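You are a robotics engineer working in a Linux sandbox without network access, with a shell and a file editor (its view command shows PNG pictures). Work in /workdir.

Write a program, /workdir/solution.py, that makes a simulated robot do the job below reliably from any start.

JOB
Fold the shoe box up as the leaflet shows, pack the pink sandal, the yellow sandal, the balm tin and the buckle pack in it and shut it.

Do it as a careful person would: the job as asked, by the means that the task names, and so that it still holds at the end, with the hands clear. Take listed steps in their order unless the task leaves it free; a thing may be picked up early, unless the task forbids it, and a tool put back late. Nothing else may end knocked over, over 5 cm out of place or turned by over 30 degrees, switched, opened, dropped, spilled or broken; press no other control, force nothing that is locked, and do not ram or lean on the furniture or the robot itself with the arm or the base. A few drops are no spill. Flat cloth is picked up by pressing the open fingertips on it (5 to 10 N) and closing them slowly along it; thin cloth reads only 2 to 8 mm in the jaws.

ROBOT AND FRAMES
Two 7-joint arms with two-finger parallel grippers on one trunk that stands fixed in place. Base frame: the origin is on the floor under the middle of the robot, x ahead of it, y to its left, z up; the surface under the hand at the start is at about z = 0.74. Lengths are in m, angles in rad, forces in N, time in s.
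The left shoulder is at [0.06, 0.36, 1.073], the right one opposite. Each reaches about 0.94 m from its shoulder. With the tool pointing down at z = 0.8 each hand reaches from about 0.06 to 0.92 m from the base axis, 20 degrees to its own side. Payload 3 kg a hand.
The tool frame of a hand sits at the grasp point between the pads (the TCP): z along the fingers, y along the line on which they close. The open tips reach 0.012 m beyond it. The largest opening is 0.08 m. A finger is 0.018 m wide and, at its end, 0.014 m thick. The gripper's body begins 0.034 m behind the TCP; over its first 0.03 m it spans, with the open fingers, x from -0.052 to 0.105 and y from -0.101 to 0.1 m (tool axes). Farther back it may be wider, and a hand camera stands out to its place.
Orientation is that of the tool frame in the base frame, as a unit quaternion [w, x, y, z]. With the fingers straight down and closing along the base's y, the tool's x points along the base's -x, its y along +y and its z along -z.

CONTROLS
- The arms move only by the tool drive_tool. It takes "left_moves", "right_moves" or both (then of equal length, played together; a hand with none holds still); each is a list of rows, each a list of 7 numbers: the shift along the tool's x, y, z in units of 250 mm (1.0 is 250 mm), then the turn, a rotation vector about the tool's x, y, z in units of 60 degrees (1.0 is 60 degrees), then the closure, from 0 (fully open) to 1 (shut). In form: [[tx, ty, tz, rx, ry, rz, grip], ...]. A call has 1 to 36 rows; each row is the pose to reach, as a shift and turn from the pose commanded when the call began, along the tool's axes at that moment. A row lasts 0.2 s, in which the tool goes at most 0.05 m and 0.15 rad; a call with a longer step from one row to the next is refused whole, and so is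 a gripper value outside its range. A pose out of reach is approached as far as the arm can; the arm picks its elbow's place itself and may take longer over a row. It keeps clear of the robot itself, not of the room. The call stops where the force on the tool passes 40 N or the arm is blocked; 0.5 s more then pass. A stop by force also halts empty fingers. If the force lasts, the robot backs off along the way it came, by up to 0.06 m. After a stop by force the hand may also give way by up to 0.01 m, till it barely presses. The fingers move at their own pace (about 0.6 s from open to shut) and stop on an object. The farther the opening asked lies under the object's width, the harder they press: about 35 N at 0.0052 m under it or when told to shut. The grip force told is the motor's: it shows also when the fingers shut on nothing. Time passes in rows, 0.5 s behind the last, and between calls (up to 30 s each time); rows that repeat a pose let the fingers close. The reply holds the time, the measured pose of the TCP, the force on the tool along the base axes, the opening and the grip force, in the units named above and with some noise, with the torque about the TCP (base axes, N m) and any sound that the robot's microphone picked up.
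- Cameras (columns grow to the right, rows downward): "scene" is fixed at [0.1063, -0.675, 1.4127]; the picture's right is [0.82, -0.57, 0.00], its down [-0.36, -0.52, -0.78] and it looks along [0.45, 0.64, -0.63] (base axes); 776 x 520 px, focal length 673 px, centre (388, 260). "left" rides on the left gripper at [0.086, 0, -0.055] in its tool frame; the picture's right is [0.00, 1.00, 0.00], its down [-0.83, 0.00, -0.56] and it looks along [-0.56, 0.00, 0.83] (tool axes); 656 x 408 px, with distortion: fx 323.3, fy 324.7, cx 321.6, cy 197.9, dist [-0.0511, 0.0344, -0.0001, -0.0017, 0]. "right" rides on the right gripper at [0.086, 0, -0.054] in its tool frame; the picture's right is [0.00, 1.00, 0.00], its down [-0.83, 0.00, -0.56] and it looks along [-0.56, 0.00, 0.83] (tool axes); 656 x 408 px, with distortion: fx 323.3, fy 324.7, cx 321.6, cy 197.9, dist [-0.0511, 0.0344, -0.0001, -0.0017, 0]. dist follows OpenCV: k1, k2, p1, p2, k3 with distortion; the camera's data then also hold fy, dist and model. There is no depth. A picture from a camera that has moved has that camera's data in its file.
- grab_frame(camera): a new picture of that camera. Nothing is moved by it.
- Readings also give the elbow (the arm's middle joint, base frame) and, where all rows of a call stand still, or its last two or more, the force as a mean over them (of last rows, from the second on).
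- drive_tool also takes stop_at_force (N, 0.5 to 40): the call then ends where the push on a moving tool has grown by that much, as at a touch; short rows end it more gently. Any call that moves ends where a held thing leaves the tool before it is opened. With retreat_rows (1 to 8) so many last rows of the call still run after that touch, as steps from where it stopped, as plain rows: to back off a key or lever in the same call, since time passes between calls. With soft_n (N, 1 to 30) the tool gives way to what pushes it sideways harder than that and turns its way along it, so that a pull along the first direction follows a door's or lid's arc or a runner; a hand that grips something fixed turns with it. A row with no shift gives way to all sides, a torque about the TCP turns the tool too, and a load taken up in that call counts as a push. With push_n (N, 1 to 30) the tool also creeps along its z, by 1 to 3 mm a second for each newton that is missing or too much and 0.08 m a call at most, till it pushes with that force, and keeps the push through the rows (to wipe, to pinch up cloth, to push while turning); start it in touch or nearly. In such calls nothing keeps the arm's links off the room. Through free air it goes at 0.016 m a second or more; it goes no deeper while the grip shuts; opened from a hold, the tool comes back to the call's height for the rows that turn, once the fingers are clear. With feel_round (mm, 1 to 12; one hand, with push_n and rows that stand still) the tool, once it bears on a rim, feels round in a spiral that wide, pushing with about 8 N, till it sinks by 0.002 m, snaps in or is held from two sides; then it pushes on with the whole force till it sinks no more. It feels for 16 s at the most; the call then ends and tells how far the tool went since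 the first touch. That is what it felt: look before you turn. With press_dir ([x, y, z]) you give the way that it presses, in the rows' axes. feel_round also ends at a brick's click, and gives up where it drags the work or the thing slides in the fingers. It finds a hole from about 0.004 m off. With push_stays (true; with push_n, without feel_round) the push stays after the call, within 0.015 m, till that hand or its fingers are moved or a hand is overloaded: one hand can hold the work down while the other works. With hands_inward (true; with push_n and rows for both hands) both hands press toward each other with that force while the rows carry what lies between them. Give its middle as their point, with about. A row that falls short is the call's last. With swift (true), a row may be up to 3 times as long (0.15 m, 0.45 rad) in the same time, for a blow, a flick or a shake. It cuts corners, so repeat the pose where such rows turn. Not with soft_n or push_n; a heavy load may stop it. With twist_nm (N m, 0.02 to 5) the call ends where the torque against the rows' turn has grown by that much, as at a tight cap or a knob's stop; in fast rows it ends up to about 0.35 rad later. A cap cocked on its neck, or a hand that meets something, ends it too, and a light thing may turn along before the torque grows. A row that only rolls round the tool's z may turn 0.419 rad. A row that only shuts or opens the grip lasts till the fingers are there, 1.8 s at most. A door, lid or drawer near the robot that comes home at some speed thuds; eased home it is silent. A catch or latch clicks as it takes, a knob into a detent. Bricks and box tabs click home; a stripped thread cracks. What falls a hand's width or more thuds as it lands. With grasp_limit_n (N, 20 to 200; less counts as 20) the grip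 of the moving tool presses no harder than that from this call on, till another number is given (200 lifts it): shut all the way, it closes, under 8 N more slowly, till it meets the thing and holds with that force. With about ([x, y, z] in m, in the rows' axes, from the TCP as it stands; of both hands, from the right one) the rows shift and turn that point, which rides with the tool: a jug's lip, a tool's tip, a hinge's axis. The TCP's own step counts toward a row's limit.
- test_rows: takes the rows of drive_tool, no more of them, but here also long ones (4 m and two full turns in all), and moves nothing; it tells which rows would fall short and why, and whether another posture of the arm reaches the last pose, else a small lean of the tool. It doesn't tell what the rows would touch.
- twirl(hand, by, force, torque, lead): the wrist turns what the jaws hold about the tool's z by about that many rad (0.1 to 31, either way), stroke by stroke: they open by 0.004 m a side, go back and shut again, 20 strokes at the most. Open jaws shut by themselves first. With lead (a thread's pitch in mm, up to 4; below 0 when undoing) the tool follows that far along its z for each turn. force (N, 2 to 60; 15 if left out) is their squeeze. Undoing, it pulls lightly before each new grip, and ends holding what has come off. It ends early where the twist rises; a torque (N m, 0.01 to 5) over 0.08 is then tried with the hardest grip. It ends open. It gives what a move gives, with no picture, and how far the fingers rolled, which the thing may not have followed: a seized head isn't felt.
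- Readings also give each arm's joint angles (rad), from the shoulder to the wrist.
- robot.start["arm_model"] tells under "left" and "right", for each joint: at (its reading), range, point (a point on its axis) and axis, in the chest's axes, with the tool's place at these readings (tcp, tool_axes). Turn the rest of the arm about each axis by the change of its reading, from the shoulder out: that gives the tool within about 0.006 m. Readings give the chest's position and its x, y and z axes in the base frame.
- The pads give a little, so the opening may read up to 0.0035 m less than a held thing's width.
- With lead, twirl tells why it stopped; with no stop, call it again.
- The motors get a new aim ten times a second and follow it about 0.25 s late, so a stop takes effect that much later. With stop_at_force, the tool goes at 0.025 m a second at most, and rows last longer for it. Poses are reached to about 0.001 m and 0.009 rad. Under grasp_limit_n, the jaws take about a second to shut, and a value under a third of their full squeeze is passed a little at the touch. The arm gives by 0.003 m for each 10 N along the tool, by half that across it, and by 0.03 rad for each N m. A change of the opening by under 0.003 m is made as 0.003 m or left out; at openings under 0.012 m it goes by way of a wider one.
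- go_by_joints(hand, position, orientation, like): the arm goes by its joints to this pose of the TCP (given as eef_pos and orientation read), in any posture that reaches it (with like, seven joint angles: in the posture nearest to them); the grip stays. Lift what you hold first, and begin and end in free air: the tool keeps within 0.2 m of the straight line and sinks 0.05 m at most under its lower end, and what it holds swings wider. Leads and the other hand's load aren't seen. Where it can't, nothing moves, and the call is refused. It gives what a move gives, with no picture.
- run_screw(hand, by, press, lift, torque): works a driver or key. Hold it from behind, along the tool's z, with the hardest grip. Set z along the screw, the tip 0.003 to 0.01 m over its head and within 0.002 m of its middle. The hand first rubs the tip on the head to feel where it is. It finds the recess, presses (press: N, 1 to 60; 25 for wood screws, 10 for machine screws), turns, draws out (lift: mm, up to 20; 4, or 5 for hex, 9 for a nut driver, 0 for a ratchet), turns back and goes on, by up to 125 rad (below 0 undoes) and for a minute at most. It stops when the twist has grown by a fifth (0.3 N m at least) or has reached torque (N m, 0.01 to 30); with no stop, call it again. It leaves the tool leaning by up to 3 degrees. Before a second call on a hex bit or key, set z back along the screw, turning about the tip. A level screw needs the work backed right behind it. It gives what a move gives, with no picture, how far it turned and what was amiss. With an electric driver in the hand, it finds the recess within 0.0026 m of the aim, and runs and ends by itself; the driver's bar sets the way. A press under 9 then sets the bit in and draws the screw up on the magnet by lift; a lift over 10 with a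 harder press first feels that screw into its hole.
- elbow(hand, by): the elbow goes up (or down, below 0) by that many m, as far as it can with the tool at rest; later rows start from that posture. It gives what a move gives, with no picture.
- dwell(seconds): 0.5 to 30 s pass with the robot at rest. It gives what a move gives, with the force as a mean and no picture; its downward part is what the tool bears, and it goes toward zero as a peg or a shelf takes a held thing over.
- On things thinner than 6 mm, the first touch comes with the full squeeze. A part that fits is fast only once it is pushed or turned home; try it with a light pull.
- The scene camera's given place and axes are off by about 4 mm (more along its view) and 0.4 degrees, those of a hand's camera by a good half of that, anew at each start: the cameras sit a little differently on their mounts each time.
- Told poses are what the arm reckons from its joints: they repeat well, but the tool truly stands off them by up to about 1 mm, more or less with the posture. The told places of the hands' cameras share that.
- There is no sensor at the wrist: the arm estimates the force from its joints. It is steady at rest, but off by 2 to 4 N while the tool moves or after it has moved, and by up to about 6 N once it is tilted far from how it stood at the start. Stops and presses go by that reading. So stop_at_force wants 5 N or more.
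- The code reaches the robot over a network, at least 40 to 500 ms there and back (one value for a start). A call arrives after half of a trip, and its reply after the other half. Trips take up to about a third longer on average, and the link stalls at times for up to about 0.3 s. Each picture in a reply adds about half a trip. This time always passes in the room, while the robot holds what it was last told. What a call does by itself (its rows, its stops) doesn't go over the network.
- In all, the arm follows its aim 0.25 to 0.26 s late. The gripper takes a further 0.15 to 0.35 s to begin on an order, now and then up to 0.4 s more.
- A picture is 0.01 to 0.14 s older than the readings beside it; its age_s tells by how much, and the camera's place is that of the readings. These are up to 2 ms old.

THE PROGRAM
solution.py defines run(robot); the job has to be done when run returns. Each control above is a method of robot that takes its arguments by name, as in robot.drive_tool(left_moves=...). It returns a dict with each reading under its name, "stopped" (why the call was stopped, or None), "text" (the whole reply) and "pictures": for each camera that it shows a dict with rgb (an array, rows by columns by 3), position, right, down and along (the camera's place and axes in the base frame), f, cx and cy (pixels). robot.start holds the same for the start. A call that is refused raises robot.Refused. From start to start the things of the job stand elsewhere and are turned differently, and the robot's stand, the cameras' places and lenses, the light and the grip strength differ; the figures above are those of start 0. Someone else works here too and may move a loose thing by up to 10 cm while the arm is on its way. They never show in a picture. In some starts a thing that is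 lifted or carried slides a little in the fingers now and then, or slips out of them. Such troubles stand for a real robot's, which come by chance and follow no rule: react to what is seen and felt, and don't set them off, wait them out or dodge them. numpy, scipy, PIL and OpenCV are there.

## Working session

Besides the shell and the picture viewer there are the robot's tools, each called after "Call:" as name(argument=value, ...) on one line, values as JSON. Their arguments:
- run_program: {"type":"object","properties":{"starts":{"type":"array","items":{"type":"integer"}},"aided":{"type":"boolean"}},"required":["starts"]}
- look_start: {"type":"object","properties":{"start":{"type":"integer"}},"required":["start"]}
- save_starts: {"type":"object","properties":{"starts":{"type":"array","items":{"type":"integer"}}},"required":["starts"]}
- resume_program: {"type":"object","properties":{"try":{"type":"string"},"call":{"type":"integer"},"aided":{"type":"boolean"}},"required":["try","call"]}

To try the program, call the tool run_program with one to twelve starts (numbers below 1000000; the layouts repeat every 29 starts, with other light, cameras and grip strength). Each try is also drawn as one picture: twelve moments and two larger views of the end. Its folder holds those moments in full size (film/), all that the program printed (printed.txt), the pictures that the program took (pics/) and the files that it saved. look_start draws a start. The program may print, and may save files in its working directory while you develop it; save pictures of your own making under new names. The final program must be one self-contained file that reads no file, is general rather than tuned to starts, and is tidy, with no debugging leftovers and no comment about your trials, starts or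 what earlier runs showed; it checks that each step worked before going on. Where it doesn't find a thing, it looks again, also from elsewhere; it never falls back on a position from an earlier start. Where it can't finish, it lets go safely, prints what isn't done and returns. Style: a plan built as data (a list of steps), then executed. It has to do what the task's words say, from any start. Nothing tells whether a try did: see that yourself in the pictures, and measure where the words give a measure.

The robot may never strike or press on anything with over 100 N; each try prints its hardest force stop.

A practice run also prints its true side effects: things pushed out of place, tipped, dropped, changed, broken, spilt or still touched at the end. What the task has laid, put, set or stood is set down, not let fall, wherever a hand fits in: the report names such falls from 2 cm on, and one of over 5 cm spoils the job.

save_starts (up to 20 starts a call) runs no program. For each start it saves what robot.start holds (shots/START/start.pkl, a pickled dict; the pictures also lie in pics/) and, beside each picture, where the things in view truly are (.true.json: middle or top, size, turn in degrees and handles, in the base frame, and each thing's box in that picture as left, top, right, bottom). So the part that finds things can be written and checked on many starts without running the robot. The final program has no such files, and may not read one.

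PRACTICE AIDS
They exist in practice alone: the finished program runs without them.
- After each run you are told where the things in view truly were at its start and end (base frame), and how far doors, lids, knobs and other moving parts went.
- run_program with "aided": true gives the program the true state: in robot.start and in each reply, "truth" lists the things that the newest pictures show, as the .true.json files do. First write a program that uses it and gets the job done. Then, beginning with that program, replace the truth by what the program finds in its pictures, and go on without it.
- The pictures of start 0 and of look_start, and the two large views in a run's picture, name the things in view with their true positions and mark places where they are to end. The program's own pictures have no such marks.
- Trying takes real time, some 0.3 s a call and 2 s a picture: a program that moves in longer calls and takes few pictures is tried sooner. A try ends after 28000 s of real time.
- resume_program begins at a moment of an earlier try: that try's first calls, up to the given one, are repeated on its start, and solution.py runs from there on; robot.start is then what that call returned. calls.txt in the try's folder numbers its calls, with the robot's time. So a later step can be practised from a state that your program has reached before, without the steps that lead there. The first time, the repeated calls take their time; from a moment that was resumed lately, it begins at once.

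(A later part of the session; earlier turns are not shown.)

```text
start 23: the program ran to its end; ended at 220 s after 115 calls; force stops 0; side effects: none; picture: runs/082_start23/film.png
truly, at the start (base frame, m): shoe box middle [0.534, 0.152, 0.741], turned 145.0 degrees; pink sandal middle [0.732, 0.387, 0.76], turned 10.0 degrees; shoe box inside top [0.533, 0.151, 0.743], turned 145.0 degrees; yellow sandal middle [0.699, -0.351, 0.76], turned -111.0 degrees; balm tin middle [0.434, 0.438, 0.75], turned -72.0 degrees; buckle pack middle [0.457, -0.274, 0.751], turned -132.0 degrees; shoe box right side middle [0.427, 0.228, 0.741], turned to 0.0 degrees (shut 90.0, open 0.0); shoe box right front ear middle [0.489, 0.315, 0.741], turned to -0.0 degrees (shut 90.0, open 0.0); shoe box left lid wing middle [0.511, -0.09, 0.741], turned to 0.0 degrees (shut 90.0, open 0.0); shoe box front wall middle [0.595, 0.239, 0.741], turned to -0.0 degrees (shut 90.0, open 0.0); shoe box wall top middle [0.611, 0.261, 0.741], turned to -0.0 degrees (shut 90.0, open 0.0); shoe box inner wall middle [0.627, 0.284, 0.741], turned to -0.0 degrees (shut 90.0, open 0.0); shoe box right back ear middle [0.366, 0.141, 0.741], turned to 0.0 degrees (shut 90.0, open 0.0); shoe box left back ear middle [0.579, -0.01, 0.741], turned to 0.0 degrees (shut 90.0, open 0.0); shoe box lid middle [0.414, -0.017, 0.741], turned to -0.0 degrees (shut 90.0, open 0.0); shoe box lid flap middle [0.358, -0.096, 0.741], turned to 0.0 degrees (shut 90.0, open 0.0)
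truly, at the end (base frame, m): shoe box middle [0.585, 0.081, 0.742], turned -178.0 degrees; pink sandal middle [0.746, 0.403, 0.76], turned 2.0 degrees; shoe box inside top [0.585, 0.08, 0.743], turned -178.0 degrees; balm tin middle [0.434, 0.438, 0.75], turned -72.0 degrees; buckle pack middle [0.44, -0.329, 0.751], turned -134.0 degrees; shoe box inner wall middle [0.579, 0.243, 0.742], turned to -0.0 degrees (shut 90.0, open 0.0); shoe box lid flap middle [0.595, -0.222, 0.742], turned to -0.0 degrees (shut 90.0, open 0.0); shoe box wall top middle [0.58, 0.216, 0.742], turned to -0.0 degrees (shut 90.0, open 0.0); shoe box front wall middle [0.581, 0.188, 0.742], turned to 0.1 degrees (shut 90.0, open 0.0); shoe box lid middle [0.592, -0.126, 0.742], turned to 0.0 degrees (shut 90.0, open 0.0); shoe box left front ear middle [0.712, 0.193, 0.742], turned to 0.0 degrees (shut 90.0, open 0.0); shoe box left lid wing middle [0.713, -0.125, 0.742], turned to 0.0 degrees (shut 90.0, open 0.0); shoe box right lid wing middle [0.471, -0.133, 0.742], turned to 0.0 degrees (shut 90.0, open 0.0); shoe box right front ear middle [0.45, 0.185, 0.742], turned to 0.0 degrees (shut 90.0, open 0.0); shoe box back wall middle [0.588, -0.025, 0.742], turned to -0.0 degrees (shut 90.0, open 0.0); shoe box left side middle [0.716, 0.086, 0.742], turned to 0.0 degrees (shut 90.0, open 0.0)
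truly, parts that move: shoe box right side turns from 90 (shut) to 0 (open) degrees: 0 at the start, 0 to 0 on the way, 0 at the end; shoe box right front ear turns from 90 (shut) to 0 (open) degrees: -0 at the start, -0 to -0 on the way, 0 at the end; shoe box left lid wing turns from 90 (shut) to 0 (open) degrees: 0 at the start, 0 to 0 on the way, 0 at the end; shoe box front wall turns from 90 (shut) to 0 (open) degrees: -0 at the start, -0 to 0.1 on the way, 0.1 at the end; shoe box wall top turns from 90 (shut) to 0 (open) degrees: -0 at the start, -0 to -0 on the way, -0 at the end; shoe box inner wall turns from 90 (shut) to 0 (open) degrees: -0 at the start, -0 to -0 on the way, -0 at the end; shoe box right back ear turns from 90 (shut) to 0 (open) degrees: 0 at the start, 0 to 0.1 on the way, 0.1 at the end; shoe box left back ear turns from 90 (shut) to 0 (open) degrees: 0 at the start, 0 to 0.1 on the way, 0.1 at the end
   put buckle pack est [ 441.3 -331.4   45.8] true [ 440. -329.   11.] yaw -134.0 tilt 0 in step 2, 0 troubles, 190s real

start 22: the program ran to its end; ended at 150 s after 90 calls; force stops 0; side effects: none; picture: runs/082_start22/film.png
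truly, at the start (base frame, m): shoe box middle [0.608, 0.069, 0.741], turned -154.0 degrees; pink sandal middle [0.626, 0.397, 0.76], turned -164.0 degrees; shoe box inside top [0.608, 0.068, 0.743], turned -154.0 degrees; yellow sandal middle [0.517, -0.359, 0.76], turned -37.0 degrees; balm tin middle [0.799, 0.295, 0.75], turned -2.0 degrees; buckle pack middle [0.766, -0.342, 0.751], turned -41.0 degrees; shoe box right lid wing middle [0.591, -0.173, 0.741], turned to 0.0 degrees (shut 90.0, open 0.0); shoe box inner wall middle [0.537, 0.214, 0.741], turned to -0.0 degrees (shut 90.0, open 0.0); shoe box wall top middle [0.549, 0.19, 0.741], turned to -0.0 degrees (shut 90.0, open 0.0); shoe box right back ear middle [0.536, -0.083, 0.741], turned to 0.0 degrees (shut 90.0, open 0.0); shoe box front wall middle [0.561, 0.165, 0.741], turned to -0.0 degrees (shut 90.0, open 0.0); shoe box lid middle [0.698, -0.117, 0.741], turned to 0.0 degrees (shut 90.0, open 0.0); shoe box left front ear middle [0.679, 0.223, 0.741], turned to -0.0 degrees (shut 90.0, open 0.0); shoe box lid flap middle [0.74, -0.204, 0.741], turned to 0.0 degrees (shut 90.0, open 0.0); shoe box back wall middle [0.654, -0.026, 0.741], turned to -0.0 degrees (shut 90.0, open 0.0); shoe box right front ear middle [0.443, 0.109, 0.741], turned to -0.0 degrees (shut 90.0, open 0.0)
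truly, at the end (base frame, m): shoe box middle [0.665, 0.084, 0.742], turned -178.0 degrees; pink sandal middle [0.626, 0.395, 0.76], turned -164.0 degrees; shoe box inside top [0.665, 0.082, 0.743], turned -178.0 degrees; yellow sandal middle [0.517, -0.358, 0.76], turned -37.0 degrees; balm tin middle [0.8, 0.296, 0.75], turned -2.0 degrees; buckle pack middle [0.766, -0.343, 0.751], turned -41.0 degrees; shoe box inner wall middle [0.659, 0.245, 0.742], turned to -0.0 degrees (shut 90.0, open 0.0); shoe box wall top middle [0.66, 0.218, 0.742], turned to -0.0 degrees (shut 90.0, open 0.0); shoe box lid flap middle [0.676, -0.22, 0.742], turned to -0.0 degrees (shut 90.0, open 0.0); shoe box front wall middle [0.661, 0.19, 0.742], turned to 0.1 degrees (shut 90.0, open 0.0); shoe box lid middle [0.673, -0.124, 0.742], turned to 0.0 degrees (shut 90.0, open 0.0); shoe box left lid wing middle [0.793, -0.122, 0.742], turned to 0.0 degrees (shut 90.0, open 0.0); shoe box left front ear middle [0.792, 0.196, 0.742], turned to 0.0 degrees (shut 90.0, open 0.0); shoe box right lid wing middle [0.552, -0.131, 0.742], turned to 0.0 degrees (shut 90.0, open 0.0); shoe box right front ear middle [0.53, 0.186, 0.742], turned to 0.0 degrees (shut 90.0, open 0.0); shoe box back wall middle [0.669, -0.023, 0.742], turned to -0.0 degrees (shut 90.0, open 0.0)
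truly, parts that move: shoe box right lid wing turns from 90 (shut) to 0 (open) degrees: 0 at the start, 0 to 0 on the way, 0 at the end; shoe box inner wall turns from 90 (shut) to 0 (open) degrees: -0 at the start, -0 to -0 on the way, -0 at the end; shoe box wall top turns from 90 (shut) to 0 (open) degrees: -0 at the start, -0 to -0 on the way, -0 at the end; shoe box right back ear turns from 90 (shut) to 0 (open) degrees: 0 at the start, 0 to 0.2 on the way, 0.2 at the end; shoe box front wall turns from 90 (shut) to 0 (open) degrees: -0 at the start, -0 to 0.1 on the way, 0.1 at the end; shoe box lid turns from 90 (shut) to 0 (open) degrees: 0 at the start, 0 to 0.3 on the way, 0 at the end; shoe box left front ear turns from 90 (shut) to 0 (open) degrees: -0 at the start, -0 to -0 on the way, 0 at the end; shoe box lid flap turns from 90 (shut) to 0 (open) degrees: 0 at the start, 0 to 0 on the way, -0 at the end
   put buckle pack est [ 765.3 -343.6  139.5] true [ 766. -343.   11.] yaw -41.0 tilt 0 in step 2, 0 troubles, 135s real

start 7: the program ran to its end; ended at 185 s after 102 calls; force stops 0; side effects: none; picture: runs/082_start7/film.png
truly, at the start (base frame, m): shoe box middle [0.63, 0.145, 0.741], turned -170.0 degrees; pink sandal middle [0.557, 0.462, 0.76], turned -135.0 degrees; shoe box inside top [0.63, 0.143, 0.743], turned -170.0 degrees; yellow sandal middle [0.753, -0.349, 0.76], turned -165.0 degrees; balm tin middle [0.729, 0.418, 0.75], turned -124.0 degrees; buckle pack middle [0.609, -0.254, 0.751], turned 69.0 degrees; shoe box right front ear middle [0.482, 0.227, 0.741], turned to -0.0 degrees (shut 90.0, open 0.0); shoe box wall top middle [0.606, 0.277, 0.741], turned to -0.0 degrees (shut 90.0, open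 0.0); shoe box front wall middle [0.611, 0.249, 0.741], turned to -0.0 degrees (shut 90.0, open 0.0); shoe box inner wall middle [0.601, 0.304, 0.741], turned to -0.0 degrees (shut 90.0, open 0.0); shoe box right side middle [0.501, 0.121, 0.741], turned to 0.0 degrees (shut 90.0, open 0.0); shoe box lid flap middle [0.684, -0.154, 0.741], turned to 0.0 degrees (shut 90.0, open 0.0); shoe box lid middle [0.667, -0.059, 0.741], turned to 0.0 degrees (shut 90.0, open 0.0); shoe box right lid wing middle [0.548, -0.084, 0.741], turned to 0.0 degrees (shut 90.0, open 0.0); shoe box right back ear middle [0.52, 0.017, 0.741], turned to 0.0 degrees (shut 90.0, open 0.0); shoe box left front ear middle [0.739, 0.274, 0.741], turned to -0.0 degrees (shut 90.0, open 0.0)
truly, at the end (base frame, m): shoe box middle [0.632, 0.082, 0.742], turned -180.0 degrees; pink sandal middle [0.559, 0.461, 0.76], turned -134.0 degrees; shoe box inside top [0.632, 0.08, 0.743], turned -180.0 degrees; yellow sandal middle [0.755, -0.352, 0.76], turned -165.0 degrees; balm tin middle [0.729, 0.417, 0.75], turned -124.0 degrees; buckle pack middle [0.56, -0.304, 0.751], turned 91.0 degrees; shoe box inner wall middle [0.632, 0.244, 0.742], turned to -0.0 degrees (shut 90.0, open 0.0); shoe box lid flap middle [0.633, -0.222, 0.742], turned to -0.0 degrees (shut 90.0, open 0.0); shoe box wall top middle [0.632, 0.216, 0.742], turned to -0.0 degrees (shut 90.0, open 0.0); shoe box front wall middle [0.632, 0.188, 0.742], turned to 0.1 degrees (shut 90.0, open 0.0); shoe box lid middle [0.633, -0.125, 0.742], turned to 0.0 degrees (shut 90.0, open 0.0); shoe box left front ear middle [0.763, 0.19, 0.742], turned to 0.0 degrees (shut 90.0, open 0.0); shoe box right lid wing middle [0.512, -0.129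, 0.742], turned to 0.0 degrees (shut 90.0, open 0.0); shoe box left lid wing middle [0.754, -0.128, 0.742], turned to 0.0 degrees (shut 90.0, open 0.0); shoe box right front ear middle [0.501, 0.189, 0.742], turned to 0.0 degrees (shut 90.0, open 0.0); shoe box back wall middle [0.633, -0.024, 0.742], turned to -0.0 degrees (shut 90.0, open 0.0)
truly, parts that move: shoe box right front ear turns from 90 (shut) to 0 (open) degrees: -0 at the start, -0 to -0 on the way, 0 at the end; shoe box wall top turns from 90 (shut) to 0 (open) degrees: -0 at the start, -0 to -0 on the way, -0 at the end; shoe box front wall turns from 90 (shut) to 0 (open) degrees: -0 at the start, -0 to 0.1 on the way, 0.1 at the end; shoe box inner wall turns from 90 (shut) to 0 (open) degrees: -0 at the start, -0 to -0 on the way, -0 at the end; shoe box right side turns from 90 (shut) to 0 (open) degrees: 0 at the start, 0 to 0 on the way, 0 at the end; shoe box lid flap turns from 90 (shut) to 0 (open) degrees: 0 at the start, 0 to 0 on the way, -0 at the end; shoe box lid turns from 90 (shut) to 0 (open) degrees: 0 at the start, 0 to 0.2 on the way, 0 at the end; shoe box right lid wing turns from 90 (shut) to 0 (open) degrees: 0 at the start, 0 to 0 on the way, 0 at the end
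   put buckle pack est [ 558.  -305.2  270.8] true [ 560. -304.   11.] yaw 91.0 tilt 0 in step 2, 0 troubles, 154s real

start 4: the program ran to its end; ended at 206 s after 115 calls; force stops 0; side effects: none; picture: runs/082_start4/film.png
truly, at the start (base frame, m): shoe box middle [0.663, -0.01, 0.741], turned 171.0 degrees; pink sandal middle [0.614, 0.337, 0.76], turned -68.0 degrees; shoe box inside top [0.663, -0.012, 0.743], turned 171.0 degrees; yellow sandal middle [0.514, -0.421, 0.76], turned 68.0 degrees; balm tin middle [0.699, 0.229, 0.75], turned -95.0 degrees; buckle pack middle [0.694, -0.425, 0.751], turned 81.0 degrees; shoe box right lid wing middle [0.509, -0.198, 0.741], turned to 0.0 degrees (shut 90.0, open 0.0); shoe box lid flap middle [0.613, -0.31, 0.741], turned to 0.0 degrees (shut 90.0, open 0.0); shoe box lid middle [0.629, -0.215, 0.741], turned to 0.0 degrees (shut 90.0, open 0.0); shoe box right back ear middle [0.516, -0.093, 0.741], turned to 0.0 degrees (shut 90.0, open 0.0); shoe box right front ear middle [0.551, 0.117, 0.741], turned to -0.0 degrees (shut 90.0, open 0.0); shoe box inner wall middle [0.689, 0.149, 0.741], turned to -0.0 degrees (shut 90.0, open 0.0); shoe box wall top middle [0.685, 0.122, 0.741], turned to -0.0 degrees (shut 90.0, open 0.0); shoe box front wall middle [0.68, 0.094, 0.741], turned to -0.0 degrees (shut 90.0, open 0.0); shoe box back wall middle [0.646, -0.115, 0.741], turned to -0.0 degrees (shut 90.0, open 0.0); shoe box right side middle [0.533, 0.011, 0.741], turned to 0.0 degrees (shut 90.0, open 0.0)
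truly, at the end (base frame, m): shoe box middle [0.633, 0.083, 0.742], turned 180.0 degrees; pink sandal middle [0.551, 0.371, 0.76], turned -87.0 degrees; shoe box inside top [0.633, 0.081, 0.743], turned 180.0 degrees; yellow sandal middle [0.512, -0.42, 0.76], turned 69.0 degrees; balm tin middle [0.729, 0.329, 0.75], turned -94.0 degrees; buckle pack middle [0.694, -0.426, 0.751], turned 81.0 degrees; shoe box inner wall middle [0.633, 0.244, 0.742], turned to -0.0 degrees (shut 90.0, open 0.0); shoe box lid flap middle [0.632, -0.221, 0.742], turned to -0.0 degrees (shut 90.0, open 0.0); shoe box wall top middle [0.633, 0.217, 0.742], turned to -0.1 degrees (shut 90.0, open 0.0); shoe box front wall middle [0.633, 0.189, 0.742], turned to 0.2 degrees (shut 90.0, open 0.0); shoe box lid middle [0.632, -0.124, 0.742], turned to 0.0 degrees (shut 90.0, open 0.0); shoe box left lid wing middle [0.753, -0.128, 0.742], turned to 0.0 degrees (shut 90.0, open 0.0); shoe box right lid wing middle [0.512, -0.127, 0.742], turned to 0.0 degrees (shut 90.0, open 0.0); shoe box left front ear middle [0.764, 0.19, 0.742], turned to 0.0 degrees (shut 90.0, open 0.0); shoe box right front ear middle [0.502, 0.191, 0.742], turned to 0.0 degrees (shut 90.0, open 0.0); shoe box back wall middle [0.633, -0.023, 0.742], turned to -0.0 degrees (shut 90.0, open 0.0)
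truly, parts that move: shoe box right lid wing turns from 90 (shut) to 0 (open) degrees: 0 at the start, 0 to 0 on the way, 0 at the end; shoe box lid flap turns from 90 (shut) to 0 (open) degrees: 0 at the start, 0 to 0 on the way, -0 at the end; shoe box lid turns from 90 (shut) to 0 (open) degrees: 0 at the start, 0 to 0.2 on the way, 0 at the end; shoe box right back ear turns from 90 (shut) to 0 (open) degrees: 0 at the start, 0 to 0.1 on the way, 0.1 at the end; shoe box right front ear turns from 90 (shut) to 0 (open) degrees: -0 at the start, -0 to -0 on the way, 0 at the end; shoe box inner wall turns from 90 (shut) to 0 (open) degrees: -0 at the start, -0 to -0 on the way, -0 at the end; shoe box wall top turns from 90 (shut) to 0 (open) degrees: -0 at the start, -0.1 to -0 on the way, -0.1 at the end; shoe box front wall turns from 90 (shut) to 0 (open) degrees: -0 at the start, -0 to 0.3 on the way, 0.2 at the end
   put buckle pack est [ 694.4 -428.   261. ] true [ 694. -426.   11.] yaw 81.0 tilt 0 in step 2, 0 troubles, 172s real

start 20: the program ran to its end; ended at 229 s after 116 calls; force stops 0; side effects: none; picture: runs/082_start20/film.png
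truly, at the start (base frame, m): shoe box middle [0.455, 0.005, 0.741], turned 148.0 degrees; pink sandal middle [0.447, 0.324, 0.76], turned -2.0 degrees; shoe box inside top [0.454, 0.004, 0.743], turned 148.0 degrees; yellow sandal middle [0.548, -0.317, 0.76], turned 159.0 degrees; balm tin middle [0.717, 0.249, 0.75], turned 19.0 degrees; buckle pack middle [0.57, -0.413, 0.751], turned 91.0 degrees; shoe box inner wall middle [0.54, 0.142, 0.741], turned to -0.0 degrees (shut 90.0, open 0.0); shoe box wall top middle [0.525, 0.119, 0.741], turned to -0.0 degrees (shut 90.0, open 0.0); shoe box front wall middle [0.51, 0.095, 0.741], turned to -0.0 degrees (shut 90.0, open 0.0); shoe box left back ear middle [0.51, -0.154, 0.741], turned to 0.0 degrees (shut 90.0, open 0.0); shoe box left lid wing middle [0.446, -0.237, 0.741], turned to 0.0 degrees (shut 90.0, open 0.0); shoe box left front ear middle [0.622, 0.027, 0.741], turned to -0.0 degrees (shut 90.0, open 0.0); box leaflet middle [0.808, -0.042, 0.873], turned -98.0 degrees; shoe box left side middle [0.566, -0.064, 0.741], turned to 0.0 degrees (shut 90.0, open 0.0); shoe box right front ear middle [0.4, 0.165, 0.741], turned to -0.0 degrees (shut 90.0, open 0.0); shoe box lid middle [0.345, -0.171, 0.741], turned to -0.0 degrees (shut 90.0, open 0.0)
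truly, at the end (base frame, m): shoe box middle [0.49, 0.083, 0.742], turned 180.0 degrees; pink sandal middle [0.407, 0.369, 0.76], turned -88.0 degrees; shoe box inside top [0.49, 0.081, 0.743], turned 180.0 degrees; yellow sandal middle [0.61, -0.333, 0.76], turned 161.0 degrees; balm tin middle [0.716, 0.248, 0.75], turned 19.0 degrees; shoe box inner wall middle [0.49, 0.244, 0.742], turned to -0.0 degrees (shut 90.0, open 0.0); shoe box lid flap middle [0.49, -0.221, 0.742], turned to -0.0 degrees (shut 90.0, open 0.0); shoe box wall top middle [0.49, 0.217, 0.742], turned to -0.0 degrees (shut 90.0, open 0.0); shoe box front wall middle [0.49, 0.189, 0.742], turned to 0.2 degrees (shut 90.0, open 0.0); shoe box lid middle [0.49, -0.124, 0.742], turned to 0.0 degrees (shut 90.0, open 0.0); shoe box right lid wing middle [0.369, -0.127, 0.742], turned to -0.0 degrees (shut 90.0, open 0.0); shoe box left lid wing middle [0.611, -0.128, 0.742], turned to 0.0 degrees (shut 90.0, open 0.0); shoe box left front ear middle [0.621, 0.19, 0.742], turned to 0.0 degrees (shut 90.0, open 0.0); shoe box right front ear middle [0.359, 0.191, 0.742], turned to 0.0 degrees (shut 90.0, open 0.0); shoe box back wall middle [0.49, -0.023, 0.742], turned to -0.0 degrees (shut 90.0, open 0.0); shoe box left side middle [0.621, 0.083, 0.742], turned to 0.0 degrees (shut 90.0, open 0.0)
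truly, parts that move: shoe box inner wall turns from 90 (shut) to 0 (open) degrees: -0 at the start, -0 to -0 on the way, -0 at the end; shoe box wall top turns from 90 (shut) to 0 (open) degrees: -0 at the start, -0 to -0 on the way, -0 at the end; shoe box front wall turns from 90 (shut) to 0 (open) degrees: -0 at the start, -0 to 0.2 on the way, 0.2 at the end; shoe box left back ear turns from 90 (shut) to 0 (open) degrees: 0 at the start, 0 to 0.1 on the way, 0.1 at the end; shoe box left lid wing turns from 90 (shut) to 0 (open) degrees: 0 at the start, 0 to 0 on the way, 0 at the end; shoe box left front ear turns from 90 (shut) to 0 (open) degrees: -0 at the start, -0 to -0 on the way, 0 at the end; shoe box left side turns from 90 (shut) to 0 (open) degrees: 0 at the start, 0 to 0 on the way, 0 at the end; shoe box right front ear turns from 90 (shut) to 0 (open) degrees: -0 at the start, -0 to -0 on the way, 0 at the end
   put buckle pack est [ 569.1 -412.4  271.5] true [ 571. -412.   11.] yaw 91.0 tilt 0 in step 2, 0 troubles, 194s real

start 24: the program ran to its end; ended at 197 s after 120 calls; force stops 0; side effects: none; picture: runs/082_start24/film.png
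truly, at the start (base frame, m): shoe box middle [0.469, 0.176, 0.741], turned 175.0 degrees; pink sandal middle [0.39, 0.435, 0.76], turned 29.0 degrees; shoe box inside top [0.469, 0.174, 0.743], turned 175.0 degrees; yellow sandal middle [0.378, -0.353, 0.76], turned -130.0 degrees; balm tin middle [0.712, 0.419, 0.75], turned 132.0 degrees; buckle pack middle [0.533, -0.259, 0.751], turned -9.0 degrees; shoe box inner wall middle [0.483, 0.337, 0.741], turned to -0.0 degrees (shut 90.0, open 0.0); shoe box wall top middle [0.481, 0.31, 0.741], turned to -0.0 degrees (shut 90.0, open 0.0); shoe box front wall middle [0.478, 0.282, 0.741], turned to -0.0 degrees (shut 90.0, open 0.0); shoe box right front ear middle [0.348, 0.295, 0.741], turned to -0.0 degrees (shut 90.0, open 0.0); shoe box lid middle [0.451, -0.03, 0.741], turned to 0.0 degrees (shut 90.0, open 0.0); shoe box left front ear middle [0.609, 0.272, 0.741], turned to -0.0 degrees (shut 90.0, open 0.0); shoe box lid flap middle [0.443, -0.127, 0.741], turned to 0.0 degrees (shut 90.0, open 0.0); shoe box right lid wing middle [0.33, -0.023, 0.741], turned to 0.0 degrees (shut 90.0, open 0.0); shoe box back wall middle [0.46, 0.07, 0.741], turned to -0.0 degrees (shut 90.0, open 0.0); shoe box right side middle [0.338, 0.188, 0.741], turned to 0.0 degrees (shut 90.0, open 0.0)
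truly, at the end (base frame, m): shoe box middle [0.435, 0.082, 0.742], turned -174.0 degrees; pink sandal middle [0.388, 0.436, 0.76], turned 29.0 degrees; shoe box inside top [0.435, 0.081, 0.743], turned -174.0 degrees; yellow sandal middle [0.38, -0.356, 0.76], turned -133.0 degrees; balm tin middle [0.712, 0.419, 0.75], turned 133.0 degrees; buckle pack middle [0.491, -0.295, 0.751], turned 1.0 degrees; shoe box lid flap middle [0.467, -0.22, 0.742], turned to -0.0 degrees (shut 90.0, open 0.0); shoe box lid middle [0.457, -0.124, 0.742], turned to 0.0 degrees (shut 90.0, open 0.0); shoe box left lid wing middle [0.577, -0.114, 0.742], turned to 0.0 degrees (shut 90.0, open 0.0); shoe box right lid wing middle [0.337, -0.14, 0.742], turned to 0.0 degrees (shut 90.0, open 0.0); shoe box back wall middle [0.446, -0.023, 0.742], turned to -0.0 degrees (shut 90.0, open 0.0); shoe box left back ear middle [0.577, -0.009, 0.742], turned to 0.1 degrees (shut 90.0, open 0.0); shoe box right back ear middle [0.316, -0.037, 0.742], turned to 0.1 degrees (shut 90.0, open 0.0); guide pin middle [0.527, -0.515, 0.782], turned -90.0 degrees; shoe box left side middle [0.566, 0.096, 0.742], turned to 0.0 degrees (shut 90.0, open 0.0); shoe box right side middle [0.305, 0.068, 0.742], turned to 0.0 degrees (shut 90.0, open 0.0)
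truly, parts that move: shoe box inner wall turns from 90 (shut) to 0 (open) degrees: -0 at the start, -0 to -0 on the way, -0 at the end; shoe box wall top turns from 90 (shut) to 0 (open) degrees: -0 at the start, -0 to -0 on the way, -0 at the end; shoe box front wall turns from 90 (shut) to 0 (open) degrees: -0 at the start, -0 to -0 on the way, 0 at the end; shoe box right front ear turns from 90 (shut) to 0 (open) degrees: -0 at the start, -0 to -0 on the way, 0 at the end; shoe box lid turns from 90 (shut) to 0 (open) degrees: 0 at the start, 0 to 0.1 on the way, 0 at the end; shoe box left front ear turns from 90 (shut) to 0 (open) degrees: -0 at the start, -0 to -0 on the way, 0 at the end; shoe box lid flap turns from 90 (shut) to 0 (open) degrees: 0 at the start, 0 to 0 on the way, -0 at the end; shoe box right lid wing turns from 90 (shut) to 0 (open) degrees: 0 at the start, 0 to 0 on the way, 0 at the end
   put buckle pack est [ 490.6 -296.1  180.8] true [ 491. -295.   11.] yaw 1.0 tilt 0 in step 2, 1 troubles, 169s real
```

```bash
cd /workdir && ls runs | tail -30 && cat tmp/sum.sh && wc -l src/*.py
```

```text
078_start13
079_start13
080_start0
080_start10
080_start13
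080_start14
080_start15
080_start21
080_start27
080_start5
081_start0
081_start10
081_start13
081_start14
081_start15
081_start21
081_start27
081_start5
082_start12
082_start15
082_start20
082_start22
082_start23
082_start24
082_start26
082_start3
082_start4
082_start5
082_start7
082_start9
#!/bin/bash
# sum.sh n : troubles of the last n runs
date; for d in $(ls -dt /workdir/runs/*/ | head -${1:-1} | sort); do echo "== $(basename $d) $(cat $d/printed.txt | tail -1)"; awk '/^[0-9]+ @/{s=$1" "$2} /^>>|^ +!|box \[|Error/{print "  ["s"] "$0}' $d/notes.txt | grep -v -E "heard|touch|push grew" | cut -c1-${2:-170} | head -${3:-14}; done
   88 src/a_head.py
  102 src/b_view.py
  230 src/c_box.py
  168 src/d_things.py
  176 src/e_arms.py
  172 src/f_job.py
  346 src/g_fold.py
  126 src/h_lid.py
  145 src/i_pack.py
   58 src/j_plan.py
   77 src/z_dev.py
 1688 total
```

```bash
cd /workdir && tmp/sum.sh 12 2>&1 | head -80; grep -h -E "in hand|picked|put" runs/082_*/notes.txt | cut -c1-160 | head -100
```

```text
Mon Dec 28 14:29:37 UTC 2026
== 082_start12    put buckle pack est [ 523.1 -347.4  254.2] true [ 523. -349.   11.] yaw 73.0 tilt 0 in step 2, 0 troubles, 155s real
  [0 @0]    box [494.   50.9  -6.3] work [442.  80.   2.] edge 250 margin 20
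== 082_start15    put buckle pack est [ 556.5 -328.4  139.5] true [ 558. -328.   11.] yaw -43.0 tilt 0 in step 2, 1 troubles, 161s real
  [0 @0]    box [431.  124.6  31.2] work [472.  80.  -4.] edge 248 margin 13
  [2 @10]    ! 83 set_down:1492 stopped in row 14 (right hand): the held thing left the tool; the commanded pose is now the measured one
  [2 @10] >> shuffle: the buckle pack has slipped out of the jaws
== 082_start20    put buckle pack est [ 569.1 -412.4  271.5] true [ 571. -412.   11.] yaw 91.0 tilt 0 in step 2, 0 troubles, 194s real
  [0 @0]    box [454.2   4.6 -31.8] work [490.  80.   0.] edge 298 margin 12
== 082_start22    put buckle pack est [ 765.3 -343.6  139.5] true [ 766. -343.   11.] yaw -41.0 tilt 0 in step 2, 0 troubles, 135s real
  [0 @0]    box [607.4  69.3  25.8] work [664.  80.   2.] edge 448 margin 15
== 082_start23    put buckle pack est [ 441.3 -331.4   45.8] true [ 440. -329.   11.] yaw -134.0 tilt 0 in step 2, 0 troubles, 190s real
  [0 @0]    box [534.3 150.9 -35.4] work [586.  80.   2.] edge 350 margin 15
  [1 @10]    ! 32 set_down:1493 stopped in row 1 (right hand): the held thing left the tool; the commanded pose is now the measured one
== 082_start24    put buckle pack est [ 490.6 -296.1  180.8] true [ 491. -295.   11.] yaw 1.0 tilt 0 in step 2, 1 troubles, 169s real
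  [0 @0]    box [469.7 176.   -5.1] work [436.  80.   6.] edge 248 margin 13
  [2 @23] >> shuffle: the buckle pack is not in the jaws
== 082_start26    put buckle pack est [ 649.3 -332.6   67.5] true [ 650. -330.   11.] yaw -112.0 tilt 0 in step 2, 0 troubles, 164s real
  [0 @0]    box [516.6 -82.2 -26.9] work [534.  80.   0.] edge 350 margin 14
== 082_start3    put buckle pack est [ 566.1 -346.2  210.8] true [ 566. -347.   11.] yaw 31.0 tilt 0 in step 2, 0 troubles, 151s real
  [0 @0]    box [541.4  88.4   3.7] work [494.  80.   0.] edge 298 margin 26
== 082_start4    put buckle pack est [ 694.4 -428.   261. ] true [ 694. -426.   11.] yaw 81.0 tilt 0 in step 2, 0 troubles, 172s real
  [0 @0]    box [662.8 -11.3  -9.2] work [632.  80.   0.] edge 448 margin 14
== 082_start5    put buckle pack est [ 508.9 -317.    96.8] true [ 510. -316.   11.] yaw -84.0 tilt 0 in step 2, 3 troubles, 208s real
  [0 @0]    box [436.3  91.  -28.7] work [474.  80.  -6.] edge 250 margin 16
  [2 @23] >> shuffle: the yellow sandal is not in the jaws
  [2 @23] >> shuffle: stopped in row 9 (right hand): the force on the tool changed by as much as was asked; the commanded pose now lies on the row's line, as far along as
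  [2 @23] >> shuffle: the yellow sandal is not in the jaws
== 082_start7    put buckle pack est [ 558.  -305.2  270.8] true [ 560. -304.   11.] yaw 91.0 tilt 0 in step 2, 0 troubles, 154s real
  [0 @0]    box [629.9 143.6  10.2] work [632.  80.   0.] edge 448 margin 14
== 082_start9    put buckle pack est [ 459.5 -435.7   85.5] true [ 461. -436.   11.] yaw -94.0 tilt 0 in step 2, 0 troubles, 168s real
  [0 @0]    box [529.7  36.5   7.5] work [472.  80.   0.] edge 248 margin 13
   picked gap 38.7 45 pink sandal est [491.7 388.7 313.5] true [487. 390.  20.] yaw -45.0 tilt 0
   in hand 15: [4.9 0.8 0.2] yaw 2 tilt 1 gap 38.1
   put pink sandal est [491.1 394.5 317.2] true [489. 393.  20.] yaw -44.0 tilt 0
   picked gap 39.2 61 yellow sandal est [ 330.9 -324.3    3. ] true [ 326. -328.   20.] yaw 3.0 tilt 0
   in hand 19: [5.7 0.5 1.3] yaw 0 tilt 1 gap 37.8
   put yellow sandal est [ 329.3 -320.1    4.5] true [ 326. -323.   20.] yaw 5.0 tilt 0
   picked gap 46.4 77 balm tin est [363.6 364.5   0. ] true [364. 364.  10.] yaw -43.0 tilt 0
   in hand 23: [-1.2  0.4 10.1] yaw -12 tilt 0 gap 46.4
   put balm tin est [362.7 364.9   0. ] true [364. 364.  10.] yaw -42.0 tilt 0
   picked gap 33.0 93 buckle pack est [ 523.7 -346.3  253.5] true [ 523. -348.   11.] yaw 74.0 tilt 0
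   in hand 27: [2.5 0.3 9.4] yaw -0 tilt 0 gap 33.0
   put buckle pack est [ 523.1 -347.4  254.2] true [ 523. -349.   11.] yaw 73.0 tilt 0
   picked gap 38.1 32 pink sandal est [337.3 389.5  11.2] true [334. 388.  20.] yaw 12.0 tilt 0
   in hand 12: [4.2 1.  0.1] yaw 1 tilt 0 gap 37.4
   put pink sandal est [335.9 390.8  11.2] true [333. 390.  20.] yaw 12.0 tilt 0
   picked gap 37.1 48 yellow sandal est [ 359.4 -316.3  253.5] true [ 358. -315.   20.] yaw -106.0 tilt 0
   in hand 16: [-1.9 -1.1  1. ] yaw -179 tilt 0 gap 36.5
   put yellow sandal est [ 362.5 -317.2  255.8] true [ 361. -315.   20.] yaw -105.0 tilt 0
   picked gap 46.7 64 balm tin est [576.1 346.8   0. ] true [576. 348.  10.] yaw 38.0 tilt 0
   in hand 20: [1.5 0.2 8.9] yaw 68 tilt 1 gap 46.7
   put balm tin est [575.7 346.9   0. ] true [576. 348.  10.] yaw 36.0 tilt 0
   picked gap 33.0 80 buckle pack est [ 563.5 -357.   126.8] true [ 565. -357.   11.] yaw -54.0 tilt 0
   in hand 24: [-0.6 -1.   8.3] yaw -0 tilt 0 gap 33.0
   picked gap 33.0 93 buckle pack est [ 557.5 -327.4  137.2] true [ 558. -327.   11.] yaw -44.0 tilt 0
   in hand 27: [-0.6 -0.5  8.4] yaw 0 tilt 0 gap 33.0
   put buckle pack est [ 556.5 -328.4  139.5] true [ 558. -328.   11.] yaw -43.0 tilt 0
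   picked gap 38.0 59 pink sandal est [406.2 362.8 270. ] true [405. 368.  20.] yaw -89.0 tilt 0
   in hand 18: [5.2 0.5 1.6] yaw 2 tilt 0 gap 38.0
   put pink sandal est [408.8 367.9 273. ] true [407. 369.  20.] yaw -88.0 tilt 0
   picked gap 37.7 75 yellow sandal est [ 607.9 -331.2  159. ] true [ 611. -330.   20.] yaw 160.0 tilt 0
   in hand 22: [-2.5 -0.9 -0.5] yaw -178 tilt 1 gap 36.7
   put yellow sandal est [ 608.1 -334.4  159. ] true [ 610. -333.   20.] yaw 161.0 tilt 0
   picked gap 46.5 91 balm tin est [716.8 248.1   0. ] true [717. 249.  10.] yaw 19.0 tilt 0
   in hand 26: [0.3 0.3 9.6] yaw 49 tilt 0 gap 46.5
   put balm tin est [716.  248.1   0. ] true [716. 248.  10.] yaw 19.0 tilt 0
   picked gap 33.0 107 buckle pack est [ 570.5 -413.   271.5] true [ 570. -413.   11.] yaw 91.0 tilt 0
   in hand 30: [-0.8  0.2  8.6] yaw -0 tilt 0 gap 33.0
   put buckle pack est [ 569.1 -412.4  271.5] true [ 571. -412.   11.] yaw 91.0 tilt 0
   picked gap 36.1 33 pink sandal est [627.5 397.3 195. ] true [626. 397.  20.] yaw -164.0 tilt 0
   in hand 12: [ 0.7 -1.4  0.3] yaw -179 tilt 1 gap 35.3
   put pink sandal est [627.5 394.4 195. ] true [626. 395.  20.] yaw -164.0 tilt 0
   picked gap 38.4 49 yellow sandal est [ 520.7 -361.1  322.5] true [ 517. -359.   20.] yaw -37.0 tilt 0
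   in hand 16: [4.6 0.4 0.4] yaw 0 tilt 0 gap 37.8
   put yellow sandal est [ 520.  -357.7  324. ] true [ 517. -358.   20.] yaw -37.0 tilt 0
   picked gap 46.5 65 balm tin est [800.1 296.    0. ] true [799. 295.  10.] yaw -2.0 tilt 0
   in hand 20: [ 1.4 -0.  10. ] yaw 27 tilt 0 gap 46.2
   put balm tin est [800.1 297.1   0. ] true [800. 296.  10.] yaw -2.0 tilt 0
   picked gap 33.6 81 buckle pack est [ 766.2 -343.5  141.8] true [ 766. -342.   11.] yaw -41.0 tilt 0
   in hand 24: [ 1.1 -0.7  9.8] yaw -3 tilt 0 gap 33.6
   put buckle pack est [ 765.3 -343.6  139.5] true [ 766. -343.   11.] yaw -41.0 tilt 0
   picked gap 38.2 58 pink sandal est [751.5 401.8   0. ] true [747. 400.  20.] yaw 1.0 tilt 0
   in hand 18: [5.8 0.9 0.9] yaw 2 tilt 0 gap 38.2
   put pink sandal est [749.9 403.5   0.8] true [746. 403.  20.] yaw 2.0 tilt 0
   picked gap 35.9 74 yellow sandal est [ 700.8 -350.8  249. ] true [ 699. -351.   20.] yaw -111.0 tilt 0
   in hand 22: [ 0.6 -0.5 -0. ] yaw -179 tilt 0 gap 35.9
   put yellow sandal est [ 705.3 -354.9  252. ] true [ 702. -352.   20.] yaw -110.0 tilt 0
   picked gap 46.5 90 balm tin est [435.2 437.3   0. ] true [434. 438.  10.] yaw -72.0 tilt 0
   in hand 26: [ 1.9 -0.3  9.5] yaw -42 tilt 0 gap 46.5
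   put balm tin est [435.2 437.4   0. ] true [434. 438.  10.] yaw -72.0 tilt 0
   picked gap 33.0 106 buckle pack est [ 440.3 -329.5   45.8] true [ 439. -329.   11.] yaw -133.0 tilt 0
   in hand 30: [ 0.3 -0.2  9.6] yaw 180 tilt 0 gap 33.0
   put buckle pack est [ 441.3 -331.4   45.8] true [ 440. -329.   11.] yaw -134.0 tilt 0
   picked gap 39.0 45 pink sandal est [392.8 437.5  28.5] true [390. 435.  20.] yaw 29.0 tilt 0
   in hand 15: [ 4.6  0.4 -0.3] yaw 1 tilt 0 gap 38.4
   put pink sandal est [391.  436.6  27. ] true [388. 436.  20.] yaw 29.0 tilt 0
   picked gap 36.7 61 yellow sandal est [ 380.3 -354.1  228.8] true [ 378. -353.   20.] yaw -130.0 tilt 0
   in hand 19: [ 0.1 -0.7  0.7] yaw -179 tilt 0 gap 36.5
   put yellow sandal est [ 380.3 -358.5  228. ] true [ 380. -356.   20.] yaw -133.0 tilt 0
   picked gap 46.7 77 balm tin est [712.6 418.6   0. ] true [712. 419.  10.] yaw 132.0 tilt 0
   in hand 23: [ 1.8 -0.3  9.7] yaw 162 tilt 0 gap 46.7
   put balm tin est [712.6 419.    0. ] true [712. 419.  10.] yaw 133.0 tilt 0
   picked gap 33.1 111 buckle pack est [ 489.9 -295.5  180.8] true [ 491. -294.   11.] yaw 1.0 tilt 0
   in hand 34: [-0.8  0.4  8.5] yaw 0 tilt 1 gap 33.0
   put buckle pack est [ 490.6 -296.1  180.8] true [ 491. -295.   11.] yaw 1.0 tilt 0
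   picked gap 36.3 45 pink sandal est [758.4 348.4 202.5] true [754. 349.  20.] yaw -157.0 tilt 0
   in hand 15: [ 1.7 -2.5  0.2] yaw -178 tilt 0 gap 35.2
   put pink sandal est [759.5 344.1 204. ] true [756. 346.  20.] yaw -156.0 tilt 0
   picked gap 37.7 61 yellow sandal est [ 560.9 -479.5  212.2] true [ 561. -476.   20.] yaw -147.0 tilt 0
   in hand 19: [-2.7 -0.4  0.1] yaw -179 tilt 0 gap 36.5
   put yellow sandal est [ 563.  -482.7  214.5] true [ 563. -478.   20.] yaw -147.0 tilt 0
   picked gap 46.5 77 balm tin est [762.5 217.7   0. ] true [761. 219.  10.] yaw -9.0 tilt 0
   in hand 23: [ 2.1 -0.6  8.9] yaw 50 tilt 0 gap 46.5
   put balm tin est [762.9 219.7   0. ] true [760. 219.  10.] yaw -10.0 tilt 0
   picked gap 32.9 93 buckle pack est [ 648.3 -330.7   67.5] true [ 648. -329.   11.] yaw -112.0 tilt 0
   in hand 27: [-0.6  0.2  9. ] yaw 180 tilt 0 gap 32.9
   put buckle pack est [ 649.3 -332.6   67.5] true [ 650. -330.   11.] yaw -112.0 tilt 0
   picked gap 37.8 45 pink sandal est [408.4 425.3 320.2] true [404. 426.  20.] yaw -39.0 tilt 0
   in hand 15: [4.7 0.1 0.9] yaw 2 tilt 1 gap 37.4
   put pink sandal est [407.6 430.5 322.5] true [406. 429.  20.] yaw -38.0 tilt 0
   picked gap 35.3 61 yellow sandal est [ 380.3 -305.7  180. ] true [ 378. -305.   20.] yaw -180.0 tilt 0
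   in hand 19: [ 2.  -1.   1.3] yaw -179 tilt 0 gap 35.3
   put yellow sandal est [ 379.  -308.6  181.5] true [ 378. -307.   20.] yaw -179.0 tilt 0
   picked gap 46.4 77 balm tin est [552.8 426.1   0. ] true [553. 425.  10.] yaw -90.0 tilt 0
   in hand 23: [-0.8 -0.7  9.1] yaw -60 tilt 0 gap 46.4
   put balm tin est [552.5 426.5   0. ] true [554. 426.  10.] yaw -90.0 tilt 0
   picked gap 33.1 93 buckle pack est [ 567.  -346.8  211.5] true [ 566. -348.   11.] yaw 30.0 tilt 0
   in hand 27: [ 0.9 -0.4  9.8] yaw -0 tilt 0 gap 33.1
   put buckle pack est [ 566.1 -346.2  210.8] true [ 566. -347.   11.] yaw 31.0 tilt 0
   picked gap 38.8 58 pink sandal est [551.2 364.8 272.2] true [549. 370.  20.] yaw -87.0 tilt 0
   in hand 18: [5.7 0.6 1.3] yaw 1 tilt 0 gap 38.8
```

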